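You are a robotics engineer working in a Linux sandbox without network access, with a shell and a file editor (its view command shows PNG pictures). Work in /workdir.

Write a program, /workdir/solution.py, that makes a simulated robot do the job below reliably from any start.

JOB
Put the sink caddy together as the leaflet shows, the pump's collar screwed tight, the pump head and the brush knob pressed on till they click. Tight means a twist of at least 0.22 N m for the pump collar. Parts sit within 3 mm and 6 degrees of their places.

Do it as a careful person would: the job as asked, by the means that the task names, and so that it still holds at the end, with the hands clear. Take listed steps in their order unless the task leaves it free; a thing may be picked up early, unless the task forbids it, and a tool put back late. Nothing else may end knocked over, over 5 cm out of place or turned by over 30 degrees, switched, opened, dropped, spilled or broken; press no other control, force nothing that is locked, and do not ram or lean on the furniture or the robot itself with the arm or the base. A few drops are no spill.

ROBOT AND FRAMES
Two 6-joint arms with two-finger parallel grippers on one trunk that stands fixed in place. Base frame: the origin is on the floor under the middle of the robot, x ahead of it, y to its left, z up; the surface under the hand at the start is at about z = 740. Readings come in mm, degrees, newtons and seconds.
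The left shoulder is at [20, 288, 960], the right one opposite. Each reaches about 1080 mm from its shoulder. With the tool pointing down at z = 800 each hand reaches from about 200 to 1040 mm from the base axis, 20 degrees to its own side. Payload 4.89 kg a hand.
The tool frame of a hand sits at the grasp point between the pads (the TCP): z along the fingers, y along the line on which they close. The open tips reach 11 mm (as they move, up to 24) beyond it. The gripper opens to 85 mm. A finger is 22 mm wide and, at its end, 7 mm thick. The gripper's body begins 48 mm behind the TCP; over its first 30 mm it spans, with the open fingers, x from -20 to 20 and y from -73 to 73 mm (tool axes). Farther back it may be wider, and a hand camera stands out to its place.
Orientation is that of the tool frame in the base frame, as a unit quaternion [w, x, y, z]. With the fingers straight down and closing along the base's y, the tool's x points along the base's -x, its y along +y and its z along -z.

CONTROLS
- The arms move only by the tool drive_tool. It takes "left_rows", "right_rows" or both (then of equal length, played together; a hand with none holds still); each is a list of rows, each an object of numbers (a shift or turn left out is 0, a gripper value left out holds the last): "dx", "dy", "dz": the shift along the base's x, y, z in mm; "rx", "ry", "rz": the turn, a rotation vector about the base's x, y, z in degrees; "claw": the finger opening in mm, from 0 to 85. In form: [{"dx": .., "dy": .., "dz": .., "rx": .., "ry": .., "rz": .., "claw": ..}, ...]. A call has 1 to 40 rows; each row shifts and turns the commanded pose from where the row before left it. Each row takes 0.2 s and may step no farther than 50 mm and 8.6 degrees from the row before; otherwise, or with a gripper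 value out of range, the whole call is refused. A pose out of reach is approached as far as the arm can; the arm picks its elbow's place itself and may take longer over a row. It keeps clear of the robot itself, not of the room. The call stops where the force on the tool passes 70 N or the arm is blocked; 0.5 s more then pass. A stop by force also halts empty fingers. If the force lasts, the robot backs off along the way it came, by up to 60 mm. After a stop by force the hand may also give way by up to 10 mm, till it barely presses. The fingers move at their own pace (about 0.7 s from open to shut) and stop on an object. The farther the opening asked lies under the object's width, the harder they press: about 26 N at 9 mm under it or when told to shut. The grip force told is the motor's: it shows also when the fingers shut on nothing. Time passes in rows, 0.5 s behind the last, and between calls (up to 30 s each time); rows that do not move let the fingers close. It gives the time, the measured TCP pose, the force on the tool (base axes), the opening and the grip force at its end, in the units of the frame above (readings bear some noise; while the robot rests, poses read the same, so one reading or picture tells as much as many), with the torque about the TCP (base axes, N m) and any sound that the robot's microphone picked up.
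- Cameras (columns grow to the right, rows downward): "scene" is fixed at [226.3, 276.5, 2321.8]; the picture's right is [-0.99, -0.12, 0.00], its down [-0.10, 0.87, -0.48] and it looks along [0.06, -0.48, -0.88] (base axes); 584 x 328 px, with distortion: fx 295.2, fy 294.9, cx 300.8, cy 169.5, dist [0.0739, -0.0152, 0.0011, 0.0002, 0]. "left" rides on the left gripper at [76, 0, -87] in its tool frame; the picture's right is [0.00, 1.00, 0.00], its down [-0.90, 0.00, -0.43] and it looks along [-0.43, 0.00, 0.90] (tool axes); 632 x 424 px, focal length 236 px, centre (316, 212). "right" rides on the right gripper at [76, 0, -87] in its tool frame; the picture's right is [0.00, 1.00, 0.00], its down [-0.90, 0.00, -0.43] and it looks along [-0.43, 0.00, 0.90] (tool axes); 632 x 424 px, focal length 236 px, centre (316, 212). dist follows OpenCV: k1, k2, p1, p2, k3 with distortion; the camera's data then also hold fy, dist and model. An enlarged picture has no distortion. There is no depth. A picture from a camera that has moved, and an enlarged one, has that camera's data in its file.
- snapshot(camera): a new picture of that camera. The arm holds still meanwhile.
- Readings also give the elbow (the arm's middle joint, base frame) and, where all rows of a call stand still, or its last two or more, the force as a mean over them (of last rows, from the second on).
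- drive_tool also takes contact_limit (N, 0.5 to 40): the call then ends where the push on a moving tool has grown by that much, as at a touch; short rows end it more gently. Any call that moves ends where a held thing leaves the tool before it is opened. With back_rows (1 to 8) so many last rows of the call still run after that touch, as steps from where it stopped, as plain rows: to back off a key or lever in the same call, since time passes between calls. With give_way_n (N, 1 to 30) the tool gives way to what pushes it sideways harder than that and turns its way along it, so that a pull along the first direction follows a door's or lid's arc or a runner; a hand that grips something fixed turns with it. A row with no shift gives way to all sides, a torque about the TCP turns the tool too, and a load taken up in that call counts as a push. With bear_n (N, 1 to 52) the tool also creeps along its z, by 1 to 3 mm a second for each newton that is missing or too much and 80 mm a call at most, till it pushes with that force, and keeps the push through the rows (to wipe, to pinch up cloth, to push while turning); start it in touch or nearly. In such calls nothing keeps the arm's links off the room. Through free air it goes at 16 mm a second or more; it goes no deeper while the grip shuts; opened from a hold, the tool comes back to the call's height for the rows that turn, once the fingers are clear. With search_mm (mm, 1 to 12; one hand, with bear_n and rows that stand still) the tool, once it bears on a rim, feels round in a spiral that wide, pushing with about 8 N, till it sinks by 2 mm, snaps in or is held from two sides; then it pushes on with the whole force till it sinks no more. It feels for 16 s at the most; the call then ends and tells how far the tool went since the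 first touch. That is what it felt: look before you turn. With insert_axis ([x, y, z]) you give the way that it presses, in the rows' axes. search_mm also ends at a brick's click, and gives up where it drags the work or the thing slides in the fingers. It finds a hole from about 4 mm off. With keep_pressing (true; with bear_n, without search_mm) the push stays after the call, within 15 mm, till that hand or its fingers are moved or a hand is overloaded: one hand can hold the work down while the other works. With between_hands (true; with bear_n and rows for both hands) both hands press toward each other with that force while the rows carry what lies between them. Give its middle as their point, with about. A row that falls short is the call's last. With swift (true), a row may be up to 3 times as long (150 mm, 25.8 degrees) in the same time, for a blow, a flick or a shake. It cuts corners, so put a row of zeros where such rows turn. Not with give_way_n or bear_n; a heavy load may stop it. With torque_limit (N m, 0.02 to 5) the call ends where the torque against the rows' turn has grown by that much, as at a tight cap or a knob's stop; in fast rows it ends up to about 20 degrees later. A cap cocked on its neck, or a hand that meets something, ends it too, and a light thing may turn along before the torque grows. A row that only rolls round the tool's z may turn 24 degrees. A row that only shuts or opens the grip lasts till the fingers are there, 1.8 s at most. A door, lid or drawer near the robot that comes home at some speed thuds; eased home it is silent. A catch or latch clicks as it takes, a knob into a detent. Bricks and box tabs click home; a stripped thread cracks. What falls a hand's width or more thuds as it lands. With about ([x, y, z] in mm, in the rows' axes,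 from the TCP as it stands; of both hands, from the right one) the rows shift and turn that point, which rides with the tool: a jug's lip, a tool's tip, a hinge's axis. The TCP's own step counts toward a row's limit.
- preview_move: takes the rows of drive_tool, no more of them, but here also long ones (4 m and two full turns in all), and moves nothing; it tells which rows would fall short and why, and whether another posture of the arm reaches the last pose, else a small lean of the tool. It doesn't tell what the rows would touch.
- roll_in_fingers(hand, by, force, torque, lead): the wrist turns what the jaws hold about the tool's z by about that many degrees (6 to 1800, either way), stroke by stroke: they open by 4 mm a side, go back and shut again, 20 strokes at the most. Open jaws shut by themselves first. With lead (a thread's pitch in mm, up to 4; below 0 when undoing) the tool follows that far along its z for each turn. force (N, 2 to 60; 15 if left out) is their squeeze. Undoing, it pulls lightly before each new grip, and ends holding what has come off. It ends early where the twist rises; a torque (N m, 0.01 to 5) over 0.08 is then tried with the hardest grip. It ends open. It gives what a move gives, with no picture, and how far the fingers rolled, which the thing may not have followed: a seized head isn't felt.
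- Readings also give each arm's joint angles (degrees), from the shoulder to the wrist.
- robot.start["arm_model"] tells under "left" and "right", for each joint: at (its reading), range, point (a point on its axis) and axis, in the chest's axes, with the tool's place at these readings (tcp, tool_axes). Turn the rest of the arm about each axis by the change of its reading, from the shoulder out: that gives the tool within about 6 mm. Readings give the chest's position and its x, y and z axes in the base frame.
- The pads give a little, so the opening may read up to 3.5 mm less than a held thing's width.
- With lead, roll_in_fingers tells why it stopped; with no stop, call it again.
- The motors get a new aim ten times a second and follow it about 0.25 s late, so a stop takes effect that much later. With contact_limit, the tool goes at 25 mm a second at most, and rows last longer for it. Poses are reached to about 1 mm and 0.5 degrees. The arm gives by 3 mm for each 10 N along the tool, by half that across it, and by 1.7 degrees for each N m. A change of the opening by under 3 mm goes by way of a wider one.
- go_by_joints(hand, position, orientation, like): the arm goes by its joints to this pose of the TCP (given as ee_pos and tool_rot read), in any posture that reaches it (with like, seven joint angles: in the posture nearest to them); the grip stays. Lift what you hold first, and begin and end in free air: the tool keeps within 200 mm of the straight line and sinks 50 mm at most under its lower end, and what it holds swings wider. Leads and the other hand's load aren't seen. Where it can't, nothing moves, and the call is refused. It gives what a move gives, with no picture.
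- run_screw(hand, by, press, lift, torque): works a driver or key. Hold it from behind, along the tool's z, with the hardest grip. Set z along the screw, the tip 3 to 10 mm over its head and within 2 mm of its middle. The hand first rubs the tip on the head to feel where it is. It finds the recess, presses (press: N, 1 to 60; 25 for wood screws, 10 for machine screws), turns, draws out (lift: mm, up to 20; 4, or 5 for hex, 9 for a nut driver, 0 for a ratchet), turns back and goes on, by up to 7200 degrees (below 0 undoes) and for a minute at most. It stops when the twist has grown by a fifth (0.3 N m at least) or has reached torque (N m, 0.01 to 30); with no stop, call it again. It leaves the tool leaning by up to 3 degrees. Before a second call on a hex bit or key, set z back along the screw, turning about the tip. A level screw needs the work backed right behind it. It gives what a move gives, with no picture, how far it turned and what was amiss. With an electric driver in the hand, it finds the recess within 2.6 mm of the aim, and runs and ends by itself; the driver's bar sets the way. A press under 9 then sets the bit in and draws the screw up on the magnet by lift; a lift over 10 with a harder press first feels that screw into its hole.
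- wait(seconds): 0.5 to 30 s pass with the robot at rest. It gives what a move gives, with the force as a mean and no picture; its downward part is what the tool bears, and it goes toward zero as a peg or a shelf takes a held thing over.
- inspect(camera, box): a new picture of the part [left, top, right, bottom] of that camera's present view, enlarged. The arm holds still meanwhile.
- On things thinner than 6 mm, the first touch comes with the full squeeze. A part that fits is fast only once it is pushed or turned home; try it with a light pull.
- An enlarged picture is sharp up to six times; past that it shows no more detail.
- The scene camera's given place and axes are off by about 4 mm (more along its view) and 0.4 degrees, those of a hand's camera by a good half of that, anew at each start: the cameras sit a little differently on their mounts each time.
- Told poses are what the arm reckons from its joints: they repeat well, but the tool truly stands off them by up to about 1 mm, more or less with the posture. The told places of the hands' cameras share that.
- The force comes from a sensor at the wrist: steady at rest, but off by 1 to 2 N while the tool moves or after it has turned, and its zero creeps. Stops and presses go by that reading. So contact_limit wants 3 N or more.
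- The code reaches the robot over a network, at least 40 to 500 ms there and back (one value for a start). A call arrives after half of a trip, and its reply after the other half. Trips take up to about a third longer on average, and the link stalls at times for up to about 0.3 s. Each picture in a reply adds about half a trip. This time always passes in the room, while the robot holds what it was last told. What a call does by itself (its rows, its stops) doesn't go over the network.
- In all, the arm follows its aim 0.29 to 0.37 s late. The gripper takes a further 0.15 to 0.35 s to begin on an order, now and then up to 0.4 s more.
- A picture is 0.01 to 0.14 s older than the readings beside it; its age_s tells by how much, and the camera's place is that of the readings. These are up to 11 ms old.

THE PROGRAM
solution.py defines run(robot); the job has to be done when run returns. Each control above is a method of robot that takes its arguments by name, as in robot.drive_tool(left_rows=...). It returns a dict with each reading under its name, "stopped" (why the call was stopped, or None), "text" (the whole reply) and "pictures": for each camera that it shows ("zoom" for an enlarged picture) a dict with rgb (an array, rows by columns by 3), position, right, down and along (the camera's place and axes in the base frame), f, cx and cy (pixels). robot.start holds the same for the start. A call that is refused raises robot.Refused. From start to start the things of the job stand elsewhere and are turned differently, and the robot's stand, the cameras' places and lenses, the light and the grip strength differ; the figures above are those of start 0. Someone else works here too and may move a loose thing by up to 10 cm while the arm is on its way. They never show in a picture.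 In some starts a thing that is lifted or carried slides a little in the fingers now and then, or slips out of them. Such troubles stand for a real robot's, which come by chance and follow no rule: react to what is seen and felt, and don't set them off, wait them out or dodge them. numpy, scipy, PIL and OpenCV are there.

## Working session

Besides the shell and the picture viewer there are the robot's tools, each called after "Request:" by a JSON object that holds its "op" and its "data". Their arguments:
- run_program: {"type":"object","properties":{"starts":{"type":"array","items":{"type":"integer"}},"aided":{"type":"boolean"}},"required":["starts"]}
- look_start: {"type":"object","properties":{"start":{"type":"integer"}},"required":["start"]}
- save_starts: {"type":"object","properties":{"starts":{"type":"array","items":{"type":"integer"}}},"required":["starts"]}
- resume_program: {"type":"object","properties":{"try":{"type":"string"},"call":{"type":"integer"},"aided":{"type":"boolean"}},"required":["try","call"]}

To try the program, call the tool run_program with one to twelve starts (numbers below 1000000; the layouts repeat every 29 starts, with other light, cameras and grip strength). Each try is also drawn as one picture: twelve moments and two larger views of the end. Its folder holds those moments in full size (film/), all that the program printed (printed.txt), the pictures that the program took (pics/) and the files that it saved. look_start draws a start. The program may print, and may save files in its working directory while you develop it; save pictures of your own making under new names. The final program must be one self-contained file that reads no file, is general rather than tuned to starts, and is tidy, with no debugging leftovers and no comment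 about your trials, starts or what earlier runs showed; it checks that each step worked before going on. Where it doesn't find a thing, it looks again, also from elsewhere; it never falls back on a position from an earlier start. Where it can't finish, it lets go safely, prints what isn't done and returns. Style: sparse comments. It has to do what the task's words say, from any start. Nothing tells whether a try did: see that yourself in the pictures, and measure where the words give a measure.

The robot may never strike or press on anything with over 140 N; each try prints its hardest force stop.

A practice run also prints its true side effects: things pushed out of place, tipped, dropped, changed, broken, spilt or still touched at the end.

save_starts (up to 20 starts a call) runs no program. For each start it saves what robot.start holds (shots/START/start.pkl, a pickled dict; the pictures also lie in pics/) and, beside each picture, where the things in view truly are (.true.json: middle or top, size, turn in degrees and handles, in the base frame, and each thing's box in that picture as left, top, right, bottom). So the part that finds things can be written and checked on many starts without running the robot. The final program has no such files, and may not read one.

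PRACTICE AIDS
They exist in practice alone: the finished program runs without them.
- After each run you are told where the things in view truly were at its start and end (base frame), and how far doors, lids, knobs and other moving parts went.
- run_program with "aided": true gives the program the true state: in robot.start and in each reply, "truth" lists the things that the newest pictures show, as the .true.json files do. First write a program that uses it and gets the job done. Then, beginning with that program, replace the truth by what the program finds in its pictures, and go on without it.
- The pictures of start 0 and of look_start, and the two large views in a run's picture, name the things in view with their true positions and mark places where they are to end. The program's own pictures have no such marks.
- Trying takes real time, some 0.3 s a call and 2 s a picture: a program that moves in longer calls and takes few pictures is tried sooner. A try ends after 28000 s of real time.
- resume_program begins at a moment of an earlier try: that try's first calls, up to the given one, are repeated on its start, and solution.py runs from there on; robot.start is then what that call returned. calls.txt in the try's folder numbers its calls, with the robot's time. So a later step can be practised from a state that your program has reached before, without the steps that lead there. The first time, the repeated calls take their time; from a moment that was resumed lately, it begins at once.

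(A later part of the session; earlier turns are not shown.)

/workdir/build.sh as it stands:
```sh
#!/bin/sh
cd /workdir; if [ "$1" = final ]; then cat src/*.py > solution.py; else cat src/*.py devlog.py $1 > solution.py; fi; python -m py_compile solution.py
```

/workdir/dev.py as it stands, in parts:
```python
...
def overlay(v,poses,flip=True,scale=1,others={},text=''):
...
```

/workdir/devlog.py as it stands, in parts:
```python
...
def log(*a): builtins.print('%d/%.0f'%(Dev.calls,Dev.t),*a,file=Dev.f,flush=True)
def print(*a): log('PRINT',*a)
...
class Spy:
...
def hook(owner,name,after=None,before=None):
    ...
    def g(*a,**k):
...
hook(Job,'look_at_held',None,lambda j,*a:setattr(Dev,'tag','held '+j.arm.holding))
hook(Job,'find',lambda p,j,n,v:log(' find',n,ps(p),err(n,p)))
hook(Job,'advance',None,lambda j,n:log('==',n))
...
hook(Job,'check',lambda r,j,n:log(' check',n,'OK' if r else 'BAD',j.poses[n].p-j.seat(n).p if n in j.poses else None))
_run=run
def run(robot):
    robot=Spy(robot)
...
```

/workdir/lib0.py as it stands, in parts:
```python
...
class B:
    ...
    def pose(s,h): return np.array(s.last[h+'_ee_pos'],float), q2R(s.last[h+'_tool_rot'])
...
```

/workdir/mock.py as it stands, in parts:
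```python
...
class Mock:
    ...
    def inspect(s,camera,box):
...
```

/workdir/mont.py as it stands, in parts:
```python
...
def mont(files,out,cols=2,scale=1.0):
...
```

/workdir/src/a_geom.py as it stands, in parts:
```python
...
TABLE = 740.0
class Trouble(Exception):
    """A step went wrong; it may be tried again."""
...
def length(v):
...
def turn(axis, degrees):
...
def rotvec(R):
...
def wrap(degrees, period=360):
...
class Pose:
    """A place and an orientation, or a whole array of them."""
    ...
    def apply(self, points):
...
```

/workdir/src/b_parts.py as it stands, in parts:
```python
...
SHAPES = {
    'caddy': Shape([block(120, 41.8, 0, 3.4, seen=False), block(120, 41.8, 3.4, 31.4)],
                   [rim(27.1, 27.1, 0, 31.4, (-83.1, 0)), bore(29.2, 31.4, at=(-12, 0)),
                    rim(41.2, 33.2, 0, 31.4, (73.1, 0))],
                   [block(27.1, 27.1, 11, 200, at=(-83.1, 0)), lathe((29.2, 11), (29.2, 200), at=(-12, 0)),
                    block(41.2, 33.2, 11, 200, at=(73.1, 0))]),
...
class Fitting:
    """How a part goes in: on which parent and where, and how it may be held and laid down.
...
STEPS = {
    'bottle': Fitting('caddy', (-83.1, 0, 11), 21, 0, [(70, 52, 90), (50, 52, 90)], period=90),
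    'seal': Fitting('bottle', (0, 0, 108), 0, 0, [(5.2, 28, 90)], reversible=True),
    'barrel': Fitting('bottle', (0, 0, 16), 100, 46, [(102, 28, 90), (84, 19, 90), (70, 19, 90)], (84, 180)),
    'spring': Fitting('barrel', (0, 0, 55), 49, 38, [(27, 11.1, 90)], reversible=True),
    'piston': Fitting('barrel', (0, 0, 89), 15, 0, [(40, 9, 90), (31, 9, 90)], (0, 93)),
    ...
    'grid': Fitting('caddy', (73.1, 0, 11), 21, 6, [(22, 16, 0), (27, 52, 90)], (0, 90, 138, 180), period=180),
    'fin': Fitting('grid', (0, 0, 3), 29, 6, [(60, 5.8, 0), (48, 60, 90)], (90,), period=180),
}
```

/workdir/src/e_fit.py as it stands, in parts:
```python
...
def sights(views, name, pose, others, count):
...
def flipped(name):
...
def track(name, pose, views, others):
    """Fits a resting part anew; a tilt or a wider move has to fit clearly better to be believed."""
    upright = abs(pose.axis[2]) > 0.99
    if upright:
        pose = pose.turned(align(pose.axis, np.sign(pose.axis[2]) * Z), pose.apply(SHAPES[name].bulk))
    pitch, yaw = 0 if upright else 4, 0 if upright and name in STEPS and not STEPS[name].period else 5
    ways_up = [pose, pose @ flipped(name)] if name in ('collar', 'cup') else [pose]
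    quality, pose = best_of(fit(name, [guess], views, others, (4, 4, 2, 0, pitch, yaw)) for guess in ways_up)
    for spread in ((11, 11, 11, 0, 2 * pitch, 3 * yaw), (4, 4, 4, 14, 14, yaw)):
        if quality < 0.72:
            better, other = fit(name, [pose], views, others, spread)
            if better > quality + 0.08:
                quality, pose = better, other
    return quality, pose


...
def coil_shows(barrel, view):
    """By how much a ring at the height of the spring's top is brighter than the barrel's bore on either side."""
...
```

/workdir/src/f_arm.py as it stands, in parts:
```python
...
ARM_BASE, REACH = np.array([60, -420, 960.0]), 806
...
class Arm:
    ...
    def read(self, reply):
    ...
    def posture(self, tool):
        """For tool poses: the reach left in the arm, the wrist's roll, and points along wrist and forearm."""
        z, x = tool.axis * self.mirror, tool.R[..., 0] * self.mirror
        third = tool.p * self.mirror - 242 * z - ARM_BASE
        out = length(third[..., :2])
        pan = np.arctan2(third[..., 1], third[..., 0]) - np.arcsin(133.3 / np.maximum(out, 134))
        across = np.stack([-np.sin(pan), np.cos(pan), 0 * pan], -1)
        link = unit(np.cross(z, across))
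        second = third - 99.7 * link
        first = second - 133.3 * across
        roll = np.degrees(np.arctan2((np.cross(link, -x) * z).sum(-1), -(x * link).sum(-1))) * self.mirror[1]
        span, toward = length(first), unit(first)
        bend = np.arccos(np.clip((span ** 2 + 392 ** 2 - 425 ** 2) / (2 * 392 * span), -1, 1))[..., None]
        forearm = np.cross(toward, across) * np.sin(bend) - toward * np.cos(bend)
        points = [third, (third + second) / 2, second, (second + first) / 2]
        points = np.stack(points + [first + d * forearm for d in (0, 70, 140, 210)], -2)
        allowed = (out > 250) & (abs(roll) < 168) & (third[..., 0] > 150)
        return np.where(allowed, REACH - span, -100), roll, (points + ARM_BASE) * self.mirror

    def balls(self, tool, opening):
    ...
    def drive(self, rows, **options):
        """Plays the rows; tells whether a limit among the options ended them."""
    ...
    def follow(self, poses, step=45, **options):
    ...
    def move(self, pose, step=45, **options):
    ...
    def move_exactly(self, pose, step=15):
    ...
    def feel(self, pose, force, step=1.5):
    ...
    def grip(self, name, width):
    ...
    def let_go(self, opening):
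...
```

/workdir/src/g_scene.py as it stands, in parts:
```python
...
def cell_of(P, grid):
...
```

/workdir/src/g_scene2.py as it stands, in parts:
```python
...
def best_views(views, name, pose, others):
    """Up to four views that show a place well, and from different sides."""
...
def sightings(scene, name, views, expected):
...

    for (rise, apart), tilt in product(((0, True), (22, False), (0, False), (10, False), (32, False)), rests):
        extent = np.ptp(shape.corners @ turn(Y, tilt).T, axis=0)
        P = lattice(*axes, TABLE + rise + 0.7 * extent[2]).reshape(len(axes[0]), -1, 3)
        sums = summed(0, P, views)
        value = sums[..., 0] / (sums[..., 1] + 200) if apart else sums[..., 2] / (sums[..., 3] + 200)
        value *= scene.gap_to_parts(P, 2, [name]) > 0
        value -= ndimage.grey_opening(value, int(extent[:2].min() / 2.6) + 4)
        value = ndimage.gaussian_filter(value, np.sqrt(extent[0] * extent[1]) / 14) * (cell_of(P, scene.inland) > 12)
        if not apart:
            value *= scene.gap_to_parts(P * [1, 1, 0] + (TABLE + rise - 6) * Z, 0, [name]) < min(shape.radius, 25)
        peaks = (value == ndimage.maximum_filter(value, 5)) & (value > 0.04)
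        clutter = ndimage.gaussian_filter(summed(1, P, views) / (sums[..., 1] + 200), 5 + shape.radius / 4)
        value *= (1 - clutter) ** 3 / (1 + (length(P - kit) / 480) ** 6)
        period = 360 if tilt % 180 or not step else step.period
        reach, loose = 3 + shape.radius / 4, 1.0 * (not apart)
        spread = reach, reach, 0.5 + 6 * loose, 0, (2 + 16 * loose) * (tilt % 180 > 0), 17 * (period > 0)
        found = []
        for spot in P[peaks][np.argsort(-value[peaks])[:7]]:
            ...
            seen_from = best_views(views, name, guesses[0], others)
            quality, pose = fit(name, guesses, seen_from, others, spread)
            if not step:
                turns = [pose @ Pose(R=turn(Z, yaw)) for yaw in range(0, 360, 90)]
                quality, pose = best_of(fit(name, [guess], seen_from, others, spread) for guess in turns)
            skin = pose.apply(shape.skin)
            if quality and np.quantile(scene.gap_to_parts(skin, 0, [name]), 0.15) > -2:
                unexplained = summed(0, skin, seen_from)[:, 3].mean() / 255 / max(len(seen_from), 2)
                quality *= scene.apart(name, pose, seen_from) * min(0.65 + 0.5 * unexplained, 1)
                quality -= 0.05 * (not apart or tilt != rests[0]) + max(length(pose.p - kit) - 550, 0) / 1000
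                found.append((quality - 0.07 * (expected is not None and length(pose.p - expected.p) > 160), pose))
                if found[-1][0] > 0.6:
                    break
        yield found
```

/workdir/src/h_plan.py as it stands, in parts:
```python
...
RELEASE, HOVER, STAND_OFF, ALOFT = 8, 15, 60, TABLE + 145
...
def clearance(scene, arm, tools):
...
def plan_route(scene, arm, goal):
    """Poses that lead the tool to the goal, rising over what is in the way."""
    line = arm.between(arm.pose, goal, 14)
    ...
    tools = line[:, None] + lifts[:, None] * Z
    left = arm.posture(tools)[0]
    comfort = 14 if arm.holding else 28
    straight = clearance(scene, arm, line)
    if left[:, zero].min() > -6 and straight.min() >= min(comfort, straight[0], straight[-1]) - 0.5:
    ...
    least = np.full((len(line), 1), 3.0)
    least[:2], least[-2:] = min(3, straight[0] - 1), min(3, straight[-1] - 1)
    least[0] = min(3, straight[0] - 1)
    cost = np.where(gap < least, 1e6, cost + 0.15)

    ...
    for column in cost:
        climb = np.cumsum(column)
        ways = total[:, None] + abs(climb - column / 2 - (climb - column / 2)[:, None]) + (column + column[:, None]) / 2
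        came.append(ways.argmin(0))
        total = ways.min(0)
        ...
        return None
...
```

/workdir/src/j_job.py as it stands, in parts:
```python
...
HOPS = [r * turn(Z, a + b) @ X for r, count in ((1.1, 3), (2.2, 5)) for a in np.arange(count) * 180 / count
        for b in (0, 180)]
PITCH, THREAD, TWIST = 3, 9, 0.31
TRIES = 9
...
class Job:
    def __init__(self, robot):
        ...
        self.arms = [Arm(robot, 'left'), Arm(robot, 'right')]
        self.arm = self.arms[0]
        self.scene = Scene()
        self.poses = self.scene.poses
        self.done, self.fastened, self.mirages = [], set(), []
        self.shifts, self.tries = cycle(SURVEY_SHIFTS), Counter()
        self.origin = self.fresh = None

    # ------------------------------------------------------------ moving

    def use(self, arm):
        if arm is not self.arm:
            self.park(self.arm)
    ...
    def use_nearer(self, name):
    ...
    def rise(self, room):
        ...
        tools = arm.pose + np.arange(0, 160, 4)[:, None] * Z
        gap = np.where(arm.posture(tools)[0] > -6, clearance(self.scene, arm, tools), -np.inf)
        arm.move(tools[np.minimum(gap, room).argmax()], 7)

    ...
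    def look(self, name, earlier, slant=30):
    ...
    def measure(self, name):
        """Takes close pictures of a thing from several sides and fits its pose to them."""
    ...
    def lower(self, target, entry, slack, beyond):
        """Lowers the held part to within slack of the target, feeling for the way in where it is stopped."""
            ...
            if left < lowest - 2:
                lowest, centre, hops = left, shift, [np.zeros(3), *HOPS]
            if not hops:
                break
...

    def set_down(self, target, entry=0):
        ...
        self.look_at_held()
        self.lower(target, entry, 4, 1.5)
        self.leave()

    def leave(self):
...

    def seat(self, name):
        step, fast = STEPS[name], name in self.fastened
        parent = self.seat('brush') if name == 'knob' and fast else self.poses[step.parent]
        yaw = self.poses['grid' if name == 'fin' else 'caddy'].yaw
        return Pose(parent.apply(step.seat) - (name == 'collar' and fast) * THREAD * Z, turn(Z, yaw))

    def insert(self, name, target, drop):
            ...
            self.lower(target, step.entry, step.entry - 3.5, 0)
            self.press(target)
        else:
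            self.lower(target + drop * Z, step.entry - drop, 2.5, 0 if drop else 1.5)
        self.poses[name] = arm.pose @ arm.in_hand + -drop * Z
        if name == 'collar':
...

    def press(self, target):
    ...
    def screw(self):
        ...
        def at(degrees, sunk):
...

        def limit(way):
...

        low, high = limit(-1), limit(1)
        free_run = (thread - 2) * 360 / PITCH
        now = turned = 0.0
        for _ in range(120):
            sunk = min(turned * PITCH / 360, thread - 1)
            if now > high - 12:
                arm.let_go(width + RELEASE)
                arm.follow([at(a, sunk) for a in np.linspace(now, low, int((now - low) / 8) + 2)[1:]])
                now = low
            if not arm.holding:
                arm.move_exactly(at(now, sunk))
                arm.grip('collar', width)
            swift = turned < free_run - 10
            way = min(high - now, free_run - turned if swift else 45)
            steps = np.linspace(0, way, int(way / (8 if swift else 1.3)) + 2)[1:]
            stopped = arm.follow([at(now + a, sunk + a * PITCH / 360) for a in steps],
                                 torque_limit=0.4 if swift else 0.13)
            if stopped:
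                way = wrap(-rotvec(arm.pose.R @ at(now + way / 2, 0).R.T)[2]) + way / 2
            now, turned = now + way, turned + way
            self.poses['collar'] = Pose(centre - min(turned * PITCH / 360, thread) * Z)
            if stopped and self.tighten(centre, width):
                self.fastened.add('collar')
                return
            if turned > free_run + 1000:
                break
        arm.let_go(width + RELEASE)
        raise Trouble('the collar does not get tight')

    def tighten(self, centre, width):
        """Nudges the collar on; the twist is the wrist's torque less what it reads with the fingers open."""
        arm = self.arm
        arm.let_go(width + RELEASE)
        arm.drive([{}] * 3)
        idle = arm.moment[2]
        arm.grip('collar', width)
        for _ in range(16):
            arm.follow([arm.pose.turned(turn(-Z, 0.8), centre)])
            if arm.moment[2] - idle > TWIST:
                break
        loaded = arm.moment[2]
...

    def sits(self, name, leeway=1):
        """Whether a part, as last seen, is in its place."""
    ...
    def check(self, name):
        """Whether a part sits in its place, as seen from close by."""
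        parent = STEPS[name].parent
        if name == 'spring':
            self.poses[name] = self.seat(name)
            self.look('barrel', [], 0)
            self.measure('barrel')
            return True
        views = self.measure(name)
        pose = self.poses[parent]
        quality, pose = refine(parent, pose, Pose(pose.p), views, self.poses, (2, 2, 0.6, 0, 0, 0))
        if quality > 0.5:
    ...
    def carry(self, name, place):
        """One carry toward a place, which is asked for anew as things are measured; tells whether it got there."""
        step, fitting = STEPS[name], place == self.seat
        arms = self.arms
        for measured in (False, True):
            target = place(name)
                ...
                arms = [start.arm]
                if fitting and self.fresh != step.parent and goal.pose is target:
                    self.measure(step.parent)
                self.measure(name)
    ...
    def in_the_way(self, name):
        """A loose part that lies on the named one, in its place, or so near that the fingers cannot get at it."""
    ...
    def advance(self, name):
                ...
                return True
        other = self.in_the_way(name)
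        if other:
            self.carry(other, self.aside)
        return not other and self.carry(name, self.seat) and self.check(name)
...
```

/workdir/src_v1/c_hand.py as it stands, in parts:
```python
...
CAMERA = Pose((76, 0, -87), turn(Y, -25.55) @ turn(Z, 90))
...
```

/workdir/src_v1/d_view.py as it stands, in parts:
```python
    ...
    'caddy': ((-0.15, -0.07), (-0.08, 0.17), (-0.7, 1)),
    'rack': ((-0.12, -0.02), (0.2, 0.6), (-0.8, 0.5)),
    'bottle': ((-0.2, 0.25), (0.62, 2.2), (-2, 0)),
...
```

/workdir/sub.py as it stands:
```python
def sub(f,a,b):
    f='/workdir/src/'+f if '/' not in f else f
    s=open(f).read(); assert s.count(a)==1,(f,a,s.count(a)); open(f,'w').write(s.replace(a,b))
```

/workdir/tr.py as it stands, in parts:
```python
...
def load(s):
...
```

```bash
cd /workdir && cat > ed.py <<'E'
from sub import sub
# --- arm limits as one margin
sub('f_arm.py','''        allowed = (out > 250) & (abs(roll) < 168) & (third[..., 0] > 150)
        return np.where(allowed, REACH - span, -100), roll, (points + ARM_BASE) * self.mirror
''','''        left = np.min([REACH - span, 3 * (out - 250), 3 * (third[..., 0] - 150), 3 * (166 - abs(roll))], 0)
        return left, roll, (points + ARM_BASE) * self.mirror
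''')
sub('f_arm.py','For tool poses: the reach left in the arm, the','For tool poses: what is left to the arm\'s limits, the')
sub('h_plan.py','''    left = arm.posture(tools)[0]
    comfort = 14''','''    left = arm.posture(tools)[0]
    left -= (np.cumprod(left[:, zero] < 0) * left[:, zero])[:, None]
    comfort = 14''')
sub('h_plan.py','''    least[:2], least[-2:] = min(3, straight[0] - 1), min(3, straight[-1] - 1)
    least[0] = min(3, straight[0] - 1)
''','''    least[-2:] = min(3, straight[-1] - 1)
    least[:4] = np.minimum(least[:4], straight[0] - 1)
''')
sub('h_plan.py','''        climb = np.cumsum(column)
        ways = total[:, None] + abs(climb - column / 2 - (climb - column / 2)[:, None]) + (column + column[:, None]) / 2
''','''        climb = np.cumsum(column) - column / 2
        ways = total[:, None] + abs(climb - climb[:, None]) + (column + column[:, None]) / 2
''')
sub('j_job.py','''        gap = np.where(arm.posture(tools)[0] > -6, clearance(self.scene, arm, tools), -np.inf)
''','''        left = arm.posture(tools)[0]
        gap = np.where(left > min(left[0], 0) - 6, clearance(self.scene, arm, tools), -np.inf)
''')
# --- lowering
sub('j_job.py','''[np.zeros(3), *HOPS]
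''','''[np.zeros(3)] + HOPS * (entry > 0)
''')
sub('j_job.py','self.lower(target, entry, 4, 1.5)','self.lower(target, entry, 14, 1.5)')
sub('j_job.py','''            self.lower(target + drop * Z, step.entry - drop, 2.5, 0 if drop else 1.5)
''','''            slack = 4.5 if name == 'collar' else max(0.35 * step.entry - drop, 4.5)
            self.lower(target + drop * Z, step.entry - drop, slack, 0 if drop else 1.5)
''')
# --- fastened parts
sub('b_parts.py','''    'fin': Fitting('grid', (0, 0, 3), 29, 6, [(60, 5.8, 0), (48, 60, 90)], (90,), period=180),
}
''','''    'fin': Fitting('grid', (0, 0, 3), 29, 6, [(60, 5.8, 0), (48, 60, 90)], (90,), period=180),
}
# Where parts sit once they are fast, counted from a part that is then still in sight.
FAST = {'collar': ('bottle', (0, 0, 94)), 'head': ('collar', (0, 0, 50)), 'knob': ('cup', (0, 0, 50))}
''')
sub('j_job.py','''    def seat(self, name):
        step, fast = STEPS[name], name in self.fastened
        parent = self.seat('brush') if name == 'knob' and fast else self.poses[step.parent]
        yaw = self.poses['grid' if name == 'fin' else 'caddy'].yaw
        return Pose(parent.apply(step.seat) - (name == 'collar' and fast) * THREAD * Z, turn(Z, yaw))
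''','''    def mooring(self, name):
        return FAST[name] if name in self.fastened else (STEPS[name].parent, STEPS[name].seat)

    def seat(self, name):
        parent, place = self.mooring(name)
        return Pose(self.poses[parent].apply(place), turn(Z, self.poses['grid' if name == 'fin' else 'caddy'].yaw))
''')
sub('j_job.py','''        arm = self.arm
        home = arm.pose + (target.p - (arm.pose @ arm.in_hand).p) * Z
        for force in (0, 12, 18, 25):
            if force:
                arm.feel(home + -0.4 * force * Z, force, 0.8)
                arm.move(arm.pose + 0.5 * Z)
            if any('snap' in sound or 'click' in sound for sound in arm.sounds):
                self.fastened.add(arm.holding)
                return
        raise Trouble(f'the {arm.holding} does not click')
''','''        """Presses the held part ever harder until it clicks, and then fully home."""
        arm, forces = self.arm, [13, 18, 25]
        home = arm.pose + (target.p - (arm.pose @ arm.in_hand).p) * Z

        def push(force):
            arm.feel(home + -force * Z, force, 0.8)
            arm.move(arm.pose + 0.5 * Z)

        while arm.holding not in self.fastened and not any('snap' in s or 'click' in s for s in arm.sounds):
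            if not forces:
                raise Trouble(f'the {arm.holding} does not click')
            push(forces.pop(0))
        self.fastened.add(arm.holding)
        push(14)
''')
s=open('src/j_job.py').read()
a,b=s.index('        low, high = limit(-1), limit(1)'),s.index('    def sits(')
s=s[:a]+'''        low, high = limit(-1), limit(1)
        free_run = (thread - 2) * 360 / PITCH
        now, turned, stopped = 0.0, 0.0, False
        for _ in range(120):
            sunk = min(turned * PITCH / 360, thread - 1)
            if now > high - (20 if stopped else 12):
                arm.let_go(width + RELEASE)
                arm.follow([at(a, sunk) for a in np.linspace(now, low, int(abs(now - low) / 8) + 2)[1:]])
                now = low
            if stopped:
                if self.tighten(centre, width, min(high - now, 28)):
                    self.fastened.add('collar')
                    return
                way, stopped = 0, False
            else:
                if not arm.holding:
                    arm.move_exactly(at(now, sunk))
                    arm.grip('collar', width)
                swift = turned < free_run - 10
                way = min(high - now, free_run - turned if swift else 45)
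                steps = np.linspace(0, way, int(way / (8 if swift else 1.3)) + 2)[1:]
                stopped = arm.follow([at(now + a, sunk + a * PITCH / 360) for a in steps],
                                     torque_limit=0.4 if swift else 0.13)
            way = wrap(-rotvec(arm.pose.R @ at(now + way / 2, 0).R.T)[2]) + way / 2
            now, turned = now + way, turned + way
            self.poses['collar'] = Pose(centre - min(turned * PITCH / 360, thread) * Z)
            if turned > free_run + 1000:
                break
        raise Trouble('the collar does not get tight')

    def tighten(self, centre, width, degrees):
        """Nudges the collar on; the twist is the wrist's torque less what it reads with the fingers open."""
        arm = self.arm
        arm.let_go(width + RELEASE)
        arm.drive([{}] * 3)
        idle = arm.moment[2]
        arm.grip('collar', width)
        for _ in range(int(degrees / NUDGE)):
            arm.follow([arm.pose.turned(turn(-Z, NUDGE), centre)])
            if arm.moment[2] - idle > TWIST + 0.03:
                break
        loaded = arm.moment[2]
        arm.let_go(width + RELEASE)
        arm.drive([{}] * 3)
        return loaded - arm.moment[2] > TWIST

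'''+s[b:]
open('src/j_job.py','w').write(s)
sub('j_job.py','PITCH, THREAD, TWIST = 3, 9, 0.31','PITCH, THREAD, NUDGE, TWIST = 3, 9, 1.5, 0.3')
sub('j_job.py','''        parent = STEPS[name].parent
        if name == 'spring':
            self.poses[name] = self.seat(name)
            self.look('barrel', [], 0)
            self.measure('barrel')
            return True
''','''        parent = self.mooring(name)[0]
        if name == 'spring':
            del self.poses[name]
            view = self.look(parent, [], 0)
            self.measure(parent)
            if coil_shows(self.poses[parent], view) < 0.06:
                raise Trouble('the spring is not in the barrel')
            self.poses[name] = self.seat(name)
            return True
''')
sub('j_job.py','(2, 2, 0.6, 0, 0, 0))','(2, 2, 0, 0, 0, 0))')
sub('j_job.py','''        step, fitting = STEPS[name], place == self.seat
        arms = self.arms
''','''        parent, fitting, arms = self.mooring(name)[0], place == self.seat, self.arms
''')
sub('j_job.py','''self.fresh != step.parent and goal.pose is target:
                    self.measure(step.parent)''','''self.fresh != parent and goal.pose is target:
                    self.measure(parent)''')
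sub('j_job.py','''* Z, 6)
            self.leave()''','''* Z, 6)
            self.press(target)
            self.leave()''')
sub('j_job.py','''            self.poses[name] = self.seat(name)
            self.use_nearer(name)
            self.measure(name)
        if self.sits(name, 2) and (name in self.fastened or not (STEPS[name].snaps or name == 'collar')):
''','''            self.poses[name] = self.seat(name)
        if self.sits(name, 2) and (name in self.fastened or name not in FAST):
''')
sub('j_job.py','''        other = self.in_the_way(name)
        if other:
''','''        if self.in_the_way(name):
            self.use_nearer(name)
            self.measure(name)
        other = self.in_the_way(name)
        if other:
''')
sub('e_fit.py','''    ways_up = [pose, pose @ flipped(name)] if name in ('collar', 'cup') else [pose]
''','''    on_table = pose.apply(SHAPES[name].corners)[:, 2].min() < TABLE + 6
    ways_up = [pose, pose @ flipped(name)] if on_table and name in ('collar', 'cup') else [pose]
''')
sub('d_view.py',"'rack': ((-0.12, -0.02), (0.2, 0.6), (-0.8, 0.5))","'rack': ((-0.12, -0.01), (0.14, 0.6), (-0.8, 0.5))")
E
python ed.py; cat t24.py; cat par.sh; sed -n 425,470p runs/028_start158/log.txt | head -0; ./lg.sh runs/028_start158 "fell short" 3; grep -B8 "fell short" runs/028_start158/log.txt | cut -c1-150 | head -12
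```

```text
# whole take_stock on the first survey of each run
exec(open('dev.py').read())
REF=pickle.load(open('ref.pkl','rb'))
if os.environ.get('X'): exec(open(os.environ['X']).read())
D=DATA+sorted(glob.glob('runs/02[78]*'))
if len(sys.argv)>2: D=[d for d in sorted(glob.glob('runs/0*')) if any(d.endswith(a) or d.startswith('runs/'+a) for a in sys.argv[2:])]
for d in D[int(sys.argv[1])::2] if sys.argv[1]!='a' else D:
    R,S=surveys(d); ids=S[0][:28] if d not in DATA else sum(S,[])
    V=[v for v in load_views(d,lambda r:r['id'] in ids) if v.f<600]; T=R[ids[-1]]['truth']; del R
    P={k:Pose(*v) for k,v in REF[d].items()} if d in REF else {k:tp(t,k) for k,t in T.items()}
    j=Job.__new__(Job); j.scene=Scene(); j.poses=j.scene.poses; j.done=[]; j.mirages=[]; j.tries=Counter(); j.survey=lambda:V; j.fastened=set()
    Q={}; _b=best_of
    def find(n,v,e):
        global best_of
        def b(f): r=_b(f); Q[n]=r[0]; return r
        best_of=b
        try: return Job.find(j,n,v,e)
        finally: best_of=_b
    j.find=find; t=time.time(); j.take_stock(); out='%s %2.0fs'%(d[-3:],time.time()-t)
    for n in FINDING_ORDER:
        if n not in P: continue
        e=length(j.poses[n].apply(SHAPES[n].middle)-P[n].apply(SHAPES[n].middle)) if n in j.poses else -1
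        if not 0<=e<3 or Q[n]<.56: out+=' %s q%.2f e%.0f'%(n,Q[n],e)
    print(out,flush=True)
#!/bin/sh
export OMP_NUM_THREADS=1; (python $1 0 > a0.txt 2>&1 &  python $1 1 > a1.txt 2>&1; wait); cat a0.txt a1.txt
458/757 PRINT barrel: the left arm fell short
460/760 ! thud None
463/765 PRINT barrel: no clear way for the left hand
434/726  held barrel v97 q0.42 d [ -8.4   4.2 -35.4] r [ -1.8 -20.   -2. ] err [ 0.  -4.6 -5.4] tilt 22
437/731   feel 4 True left [-0.4 -0.5  9.1] F [-0.1  0.5  0.6] foot 48.2
440/735   feel 4 True left [0.5 0.5 8.5] F [0.4 0.3 0.3] foot 47.4
443/739   feel 4 True left [-0.2  0.1  8.4] F [ 0.4 -0.3  0.5] foot 47.4
447/745   feel 4 True left [-0.1  0.9  7.6] F [-0.4  0.   0.7] foot 46.5
450/748   feel 4 True left [0.3 0.2 9.4] F [-0.1  0.1  0.6] foot 48.3
452/750  held barrel v98 q0.54 d [  6.5   5.  -42.9] r [  1.3 -22.4  -2.5] err [ 0.6 -0.9 -1. ] tilt 23
455/754   feel 4 True left [-8.1  1.  18.7] F [-0.8 -0.6  0.2] foot 56.5
458/757 PRINT barrel: the left arm fell short
```

```bash
cd /workdir && python - <<'E'
from sub import sub
sub('g_scene2.py','min(0.65 + 0.5 * unexplained, 1)','np.interp(unexplained, (0, 0.25, 0.7), (0, 0.77, 1))')
E
./par.sh t24.py
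```

```text
t93 35s fin q0.57 e53 barrel q0.49 e163
100 13s
108 16s seal q0.50 e1 piston q0.71 e8
t89 17s
t99 55s collar q0.50 e1
117 11s
121 11s
130 11s
154 17s
157 22s barrel q0.59 e388
160 13s
162 12s
168 19s
t96 33s barrel q0.56 e2 spring q0.56 e1
103 12s
109 43s cup q0.62 e3 collar q0.52 e2
t98 14s
116 11s
118 22s
122 31s barrel q0.50 e107
151 44s rack q0.49 e2
156 17s
158 13s
161 13s
166 73s seal q0.54 e2 piston q0.68 e8 barrel q0.53 e1 collar q0.51 e1
```

```bash
cd /workdir && OMP_NUM_THREADS=1 python t17.py 028_157:barrel 2>&1 | tail -12; cat t17.py
```

```text
# t17.py run_start:name[:round[:survey]] : evidence map, best fit and the true place
exec(open('dev.py').read())
REF=pickle.load(open('ref.pkl','rb')); ims=[]
for a in sys.argv[1:]:
    s,n,*k=a.split(':'); k=[int(x) for x in k]+[0,0]; d=glob.glob('runs/'+s.replace('_','_start'))[0]; R,S=surveys(d); ids=S[k[1]][:28] if d not in DATA else sum(S,[])
    V=[v for v in load_views(d,lambda r:r['id'] in ids) if v.f<600]; T=R[ids[-1]]['truth']; del R
    P={k:Pose(*v) for k,v in REF[d].items()} if d in REF else {k:tp(t,k) for k,t in T.items()}
    sc=Scene(); sc.map(V)
    for m in FINDING_ORDER:
        if m==n and not k[1]: break
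        if m!=n: sc.poses[m]=P[m]
        if m=='bottle': sc.map(V)
    g=sightings(sc,n,V,None)
    for _ in range(k[0]+1): F=next(g)
    L=g.gi_frame.f_locals; val=L['value']; ax=L['axes']
    im=cv2.applyColorMap(np.uint8(np.clip(val/val.max()*255,0,255)),cv2.COLORMAP_VIRIDIS); k=min(632/im.shape[1],424/im.shape[0]); im=cv2.resize(im,None,fx=k,fy=k)
    at=lambda c:(int((c[1]-ax[1][0])/4*k),int((c[0]-ax[0][0])/4*k))
    cv2.circle(im,at(P[n].apply(SHAPES[n].middle)),14,(0,0,255),1); cv2.putText(im,'%.2f'%val.max(),(5,20),0,.7,(255,255,255))
    for q,p in F: cv2.putText(im,'%d'%(q*100),at(p.apply(SHAPES[n].middle)),0,.6,(255,255,255))
    B=best_views(V,n,P[n],sc.poses); q,p=fit(n,[P[n]],B,sc.poses,(3,3,1,0,0,1)); qb,pb=best_of(F)
    ims+=[im,overlay(best_views(V,n,pb,sc.poses)[0],{n:pb},text='best %.2f'%qb) if F else 0*im,overlay(B[0],{n:p},text='true %.2f'%q)]
mont(ims,'o.png',3,.6)
```

View /workdir/o.png

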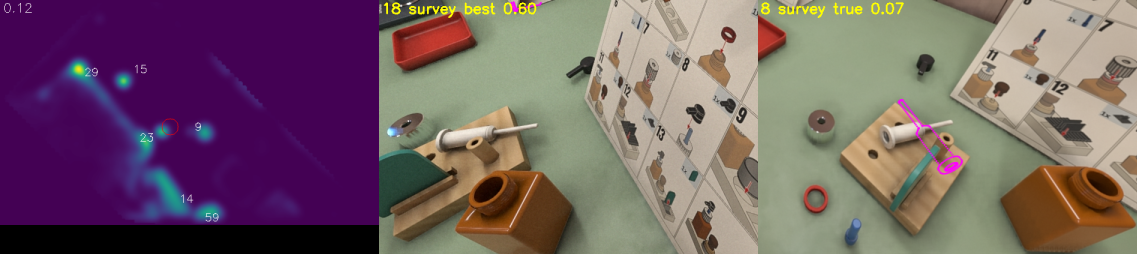

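```bash
cd /workdir && python - <<'E'
from sub import sub
sub('g_scene2.py','np.interp(unexplained, (0, 0.25, 0.7), (0, 0.77, 1))','np.interp(unexplained, (0, 0.5, 0.7), (0.3, 0.88, 1))')
sub('/workdir/devlog.py',"lambda p,j,n,v:log(' find'","lambda p,j,n,*v:log(' find'")
sub('/workdir/devlog.py',"_run=run\n","""hook(None,'coil_shows',lambda r,b,v:log(' coil %.2f v%d'%(r,v.id)))
hook(Job,'check',lambda r,j,n:n=='barrel' and r and coil_shows(j.poses[n],j.look(n,[],0)))
_run=run
""")
E
OMP_NUM_THREADS=1 python t24.py a 157 166 109; cat > x1.py <<'E'
def run(robot):
    robot=Spy(robot)
    for s in ('left','right'):
        a=Arm(robot,s); builtins.print(s,a.pose.p,a.force,a.moment,robot.start[s+'_joint angles'],a.posture(a.pose)[:2])
        robot.snapshot(camera=s)
        if a.pose.p[2]<950: arm=a
    c=robot.start['pictures'].get('scene') or robot.snapshot(camera='scene')['pictures']['scene']
    q=(arm.pose.p-c['position'])@np.array([c['right'],c['down'],c['along']]).T; u=q[:2]/q[2]*c['f']+[c['cx'],c['cy']]
    robot.inspect(camera='scene',box=[float(v) for v in (u[0]-75,u[1]-45,u[0]+75,u[1]+45)])
E
./build.sh x1.py
```

```text
109 40s cup q0.62 e3 collar q0.52 e2
157 18s barrel q0.59 e388
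166 70s seal q0.54 e2 piston q0.68 e8 barrel q0.53 e1 collar q0.51 e1
```

Request:
{"op": "resume_program", "data": {"try": "028_start162", "call": 204, "aided": true}}

```text
start 162: the program ran to its end; ended at 461 s after 4 calls; force stops 0; side effects: sc collar is still touched; picture: runs/030_start162/film.png
truly, at the start (base frame, mm): sink caddy middle [811.0, 22.0, 756.0], turned -179.0 degrees; drain grid middle [699.0, -232.0, 756.0], turned -163.0 degrees; sponge fin middle [751.0, 185.0, 799.0], turned -106.0 degrees; brush cup middle [942.0, -168.0, 758.0], turned -5.0 degrees; brush head middle [829.0, -140.0, 769.0], turned 154.0 degrees; soap bottle middle [767.0, 319.0, 794.0], turned 17.0 degrees; pump barrel middle [816.0, 167.0, 814.0], turned -106.0 degrees; pump spring middle [660.0, -22.0, 757.0], turned -33.0 degrees; pump piston middle [658.0, 53.0, 765.0], turned 49.0 degrees; brush knob middle [915.0, -264.0, 763.0], turned -45.0 degrees; pump collar middle [652.0, 130.0, 754.0], turned 110.0 degrees; pump head middle [715.0, -101.0, 751.0], turned 26.0 degrees; cracked seal middle [700.0, 470.0, 745.0], turned -90.0 degrees; parts rack middle [794.0, 199.0, 770.0], turned -106.0 degrees; new seal middle [700.0, 560.0, 745.0], turned -90.0 degrees; scrap tray middle [860.0, 500.0, 752.0], turned -90.0 degrees
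truly, at the end (base frame, mm): sink caddy middle [811.0, 22.0, 756.0], turned -179.0 degrees; drain grid middle [699.0, -232.0, 756.0], turned -163.0 degrees; sponge fin middle [751.0, 185.0, 799.0], turned -106.0 degrees; brush cup middle [942.0, -168.0, 758.0], turned -5.0 degrees; brush head middle [829.0, -140.0, 769.0], turned 154.0 degrees; soap bottle middle [895.0, 23.0, 805.0], turned 2.0 degrees; pump piston middle [895.0, 24.0, 881.0], turned 50.0 degrees; brush knob middle [915.0, -264.0, 763.0], turned -45.0 degrees; pump collar middle [895.0, 24.0, 867.0], turned -67.0 degrees; pump head middle [715.0, -101.0, 751.0], turned 26.0 degrees; parts rack middle [794.0, 199.0, 770.0], turned -106.0 degrees; leaflet middle [1134.0, -4.0, 873.0], turned -82.0 degrees
left [893.6  27.2 882.9] [-8.  -2.2 -5.9] [-0.1 -1.1  0.4] [13.4, 63.6, 0.0, 33.1, 104.8, 77.1, -57.2] (np.float64(22.68384897188787), np.float64(57.1962712940888))
right [ 390.3 -440.6 1060.3] [0.4 0.2 0. ] [ 0.   0.1 -0. ] [-34.4, -37.2, 0.0, 131.1, 106.5, 81.6, -33.3] (np.float64(53.21915410575957), np.float64(-33.075335774577574))
```

```bash
cd /workdir && ls runs/030_start162/pics runs/030_start162/film | head -30; python - <<'E'
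import cv2,glob,numpy as np
f=sorted(glob.glob('/workdir/runs/030_start162/pics/*.png')); g=sorted(glob.glob('/workdir/runs/030_start162/film/*'))
ims=[cv2.imread(x) for x in [f[-1]]+[x for x in f if 'left' in x][-1:]+g[-2:]]
ims=[cv2.resize(i,(700,int(700*i.shape[0]/i.shape[1]))) for i in ims]; h=max(i.shape[0] for i in ims)
ims=[np.pad(i,((0,h-i.shape[0]),(0,0),(0,0))) for i in ims]
cv2.imwrite('/workdir/o.png',np.vstack([np.hstack(ims[:2]),np.hstack(ims[2:])]))
E
```

```text
runs/030_start162/film:
00_0s.png
01_26s.png
02_49s.png
03_88s.png
04_107s.png
05_144s.png
06_173s.png
07_220s.png
08_263s.png
09_338s.png
10_402s.png
11_461s.png

runs/030_start162/pics:
243_left.json
243_left.png
244_right.json
244_right.png
245_scene.json
245_scene.png
246_zoom.json
246_zoom.png
```

View /workdir/o.png

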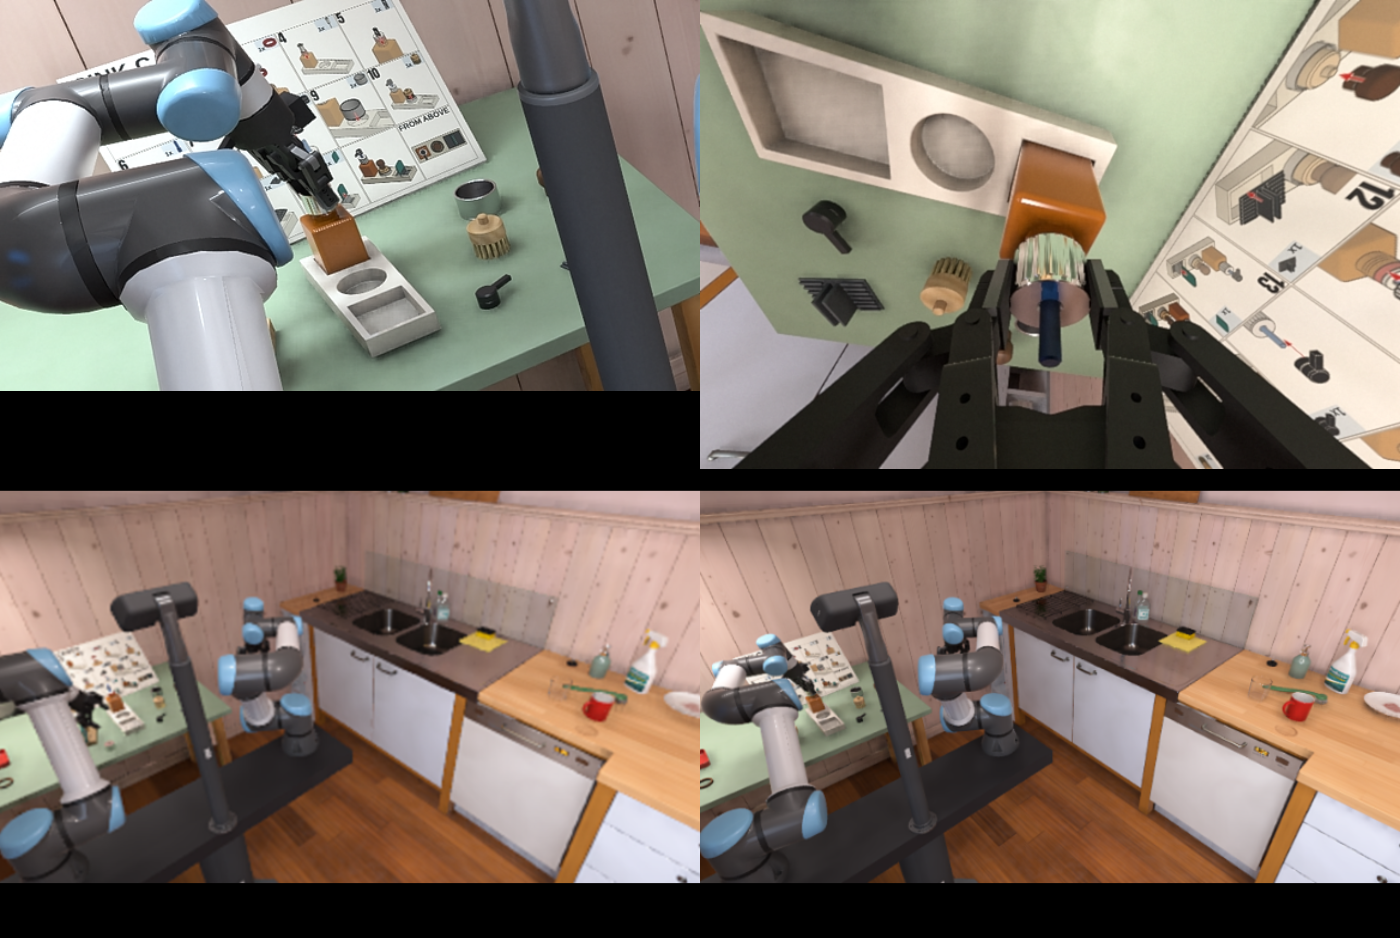

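```bash
cd /workdir && cat > x1.py <<'E'
def run(robot):
    robot=Spy(robot); arm=Arm(robot,'left'); p0=arm.pose
    def show(t): builtins.print(t,arm.pose.p-p0.p,arm.force,arm.moment)
    builtins.print(p0.R.round(2).tolist(), p0.apply(CAMERA.p))
    arm.let_go(60); arm.drive([{}]*3); show('open')
    for d in ((-3,0,0),(3,0,0),(0,3,0),(0,-3,0),(0,0,-3),(0,0,3)):
        arm.move(p0+np.array(d),3); show(d)
    arm.move(p0); show('home')
    for a in (-5,-10,-20,-40):
        arm.follow([p0.turned(turn(-Z,a),np.array((895,24,867.)))]); show(a)
E
./build.sh x1.py
```

```text
(no output)
```

Request:
{"op": "resume_program", "data": {"try": "028_start162", "call": 204, "aided": true}}

```text
start 162: the program ran to its end; ended at 481 s after 13 calls; force stops 0; side effects: none; picture: runs/031_start162/film.png
truly, at the start (base frame, mm): sink caddy middle [811.0, 22.0, 756.0], turned -179.0 degrees; drain grid middle [699.0, -232.0, 756.0], turned -163.0 degrees; sponge fin middle [751.0, 185.0, 799.0], turned -106.0 degrees; brush cup middle [942.0, -168.0, 758.0], turned -5.0 degrees; brush head middle [829.0, -140.0, 769.0], turned 154.0 degrees; soap bottle middle [767.0, 319.0, 794.0], turned 17.0 degrees; pump barrel middle [816.0, 167.0, 814.0], turned -106.0 degrees; pump spring middle [660.0, -22.0, 757.0], turned -33.0 degrees; pump piston middle [658.0, 53.0, 765.0], turned 49.0 degrees; brush knob middle [915.0, -264.0, 763.0], turned -45.0 degrees; pump collar middle [652.0, 130.0, 754.0], turned 110.0 degrees; pump head middle [715.0, -101.0, 751.0], turned 26.0 degrees; cracked seal middle [700.0, 470.0, 745.0], turned -90.0 degrees; parts rack middle [794.0, 199.0, 770.0], turned -106.0 degrees; new seal middle [700.0, 560.0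, 745.0], turned -90.0 degrees; scrap tray middle [860.0, 500.0, 752.0], turned -90.0 degrees
truly, at the end (base frame, mm): sink caddy middle [811.0, 22.0, 756.0], turned -179.0 degrees; drain grid middle [699.0, -232.0, 756.0], turned -163.0 degrees; sponge fin middle [751.0, 185.0, 799.0], turned -106.0 degrees; brush cup middle [942.0, -168.0, 758.0], turned -5.0 degrees; brush head middle [829.0, -140.0, 769.0], turned 154.0 degrees; soap bottle middle [894.0, 23.0, 805.0], turned 2.0 degrees; pump piston middle [894.0, 23.0, 881.0], turned 50.0 degrees; brush knob middle [915.0, -264.0, 763.0], turned -45.0 degrees; pump collar middle [894.0, 23.0, 867.0], turned -67.0 degrees; pump head middle [715.0, -101.0, 751.0], turned 26.0 degrees; parts rack middle [794.0, 199.0, 770.0], turned -106.0 degrees; leaflet middle [1134.0, -4.0, 873.0], turned -82.0 degrees
[[-0.3, 0.95, 0.08], [0.92, 0.32, -0.25], [-0.26, -0.0, -0.96]] [863.4 118.5 946.9]
open [-0.1  0.   0. ] [-8.1 -1.7 -6.7] [-0.2 -1.1  0.4]
(-3, 0, 0) [-2.7  0.2  0.3] [-7.6 -1.7 -6.2] [-0.1 -1.1  0.4]
(3, 0, 0) [ 2.5  0.  -0.2] [-7.  -1.6 -6.1] [-0.2 -1.   0.4]
(0, 3, 0) [0.8 2.8 0.2] [-7.5 -2.  -6.1] [-0.1 -1.1  0.4]
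(0, -3, 0) [-0.3 -2.6 -0.2] [-7.8 -1.5 -7. ] [-0.2 -1.1  0.4]
(0, 0, -3) [-0.4  0.  -3. ] [-7.6 -1.5 -6.7] [-0.2 -1.1  0.4]
(0, 0, 3) [ 0.6 -0.3  3.3] [-7.7 -1.7 -6.6] [-0.2 -1.1  0.4]
home [-0.1  0.2 -0.1] [-7.7 -1.8 -6.3] [-0.1 -1.1  0.4]
-5 [-0.3  0.1 -0.1] [-7.4 -1.5 -6.6] [-0.2 -1.1  0.4]
-10 [-1.3 -0.6 -0.2] [-7.6 -1.3 -6.1] [-0.2 -1.1  0.4]
-20 [-0.3 -0.7  0.5] [-6.7 -1.3 -5.2] [-0.1 -1.   0.3]
-40 [-1.5 -1.6 -0.5] [-4.8 -0.4 -4.8] [-0.1 -0.8  0.2]
```

```bash
cd /workdir && cat > t28.py <<'E'
import sys; sys.argv=['','028_157:barrel']
exec(open('t17.py').read())
S=best_views(V,n,pb,sc.poses); print(pb.p,pb.axis,[v.id for v in S],[s.share for s in sights(S,n,pb,sc.poses,300)])
mont([overlay(v,{n:pb}) for v in S],'o.png',2,.8)
E
OMP_NUM_THREADS=1 python t28.py
```

```text
[1279.18  280.38  744.2 ] [-0.56  0.82  0.11] [18] [np.float64(0.37785180829981657)]
```

View /workdir/o.png

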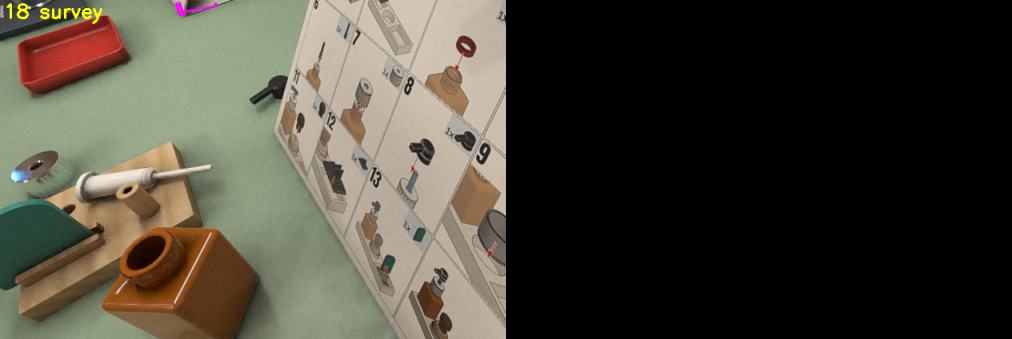

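```bash
cd /workdir && python - <<'E'
from sub import sub
sub('g_scene2.py','''        value = ndimage.gaussian_filter(value, np.sqrt(extent[0] * extent[1]) / 14) * (cell_of(P, scene.inland) > 12)
''','''        value = ndimage.gaussian_filter(value, np.sqrt(extent[0] * extent[1]) / 14)
        value *= (cell_of(P, scene.inland) > 12) & (length(abs(P) - abs(ARM_BASE)) < REACH + 340)
''')
E
python - <<'E'
import json,glob,numpy as np
m={}
for f in glob.glob('/workdir/shots/*/pics/*.true.json'):
    T=json.load(open(f)); T=T if isinstance(T,list) else T.get('things',[])
    for t in T:
        if 'centre' in t: m[t['name']]=max(m.get(t['name'],0),round(np.linalg.norm(np.abs(t['centre'])-[60,420,960])))
print(m)
E
OMP_NUM_THREADS=1 python t24.py a 157; ./build.sh
```

```text
{'sink caddy': 917, 'drain grid': 899, 'sponge fin': 1007, 'brush cup': 1008, 'brush head': 983, 'soap bottle': 997, 'neck seal': 1000, 'pump barrel': 1065, 'pump spring': 940, 'pump piston': 1009, 'brush knob': 931, 'pump collar': 990, 'pump head': 1026, 'cracked seal': 692, 'new seal': 717, 'scrap tray': 846, 'parts rack': 938, 'leaflet': 991}
157 16s
```

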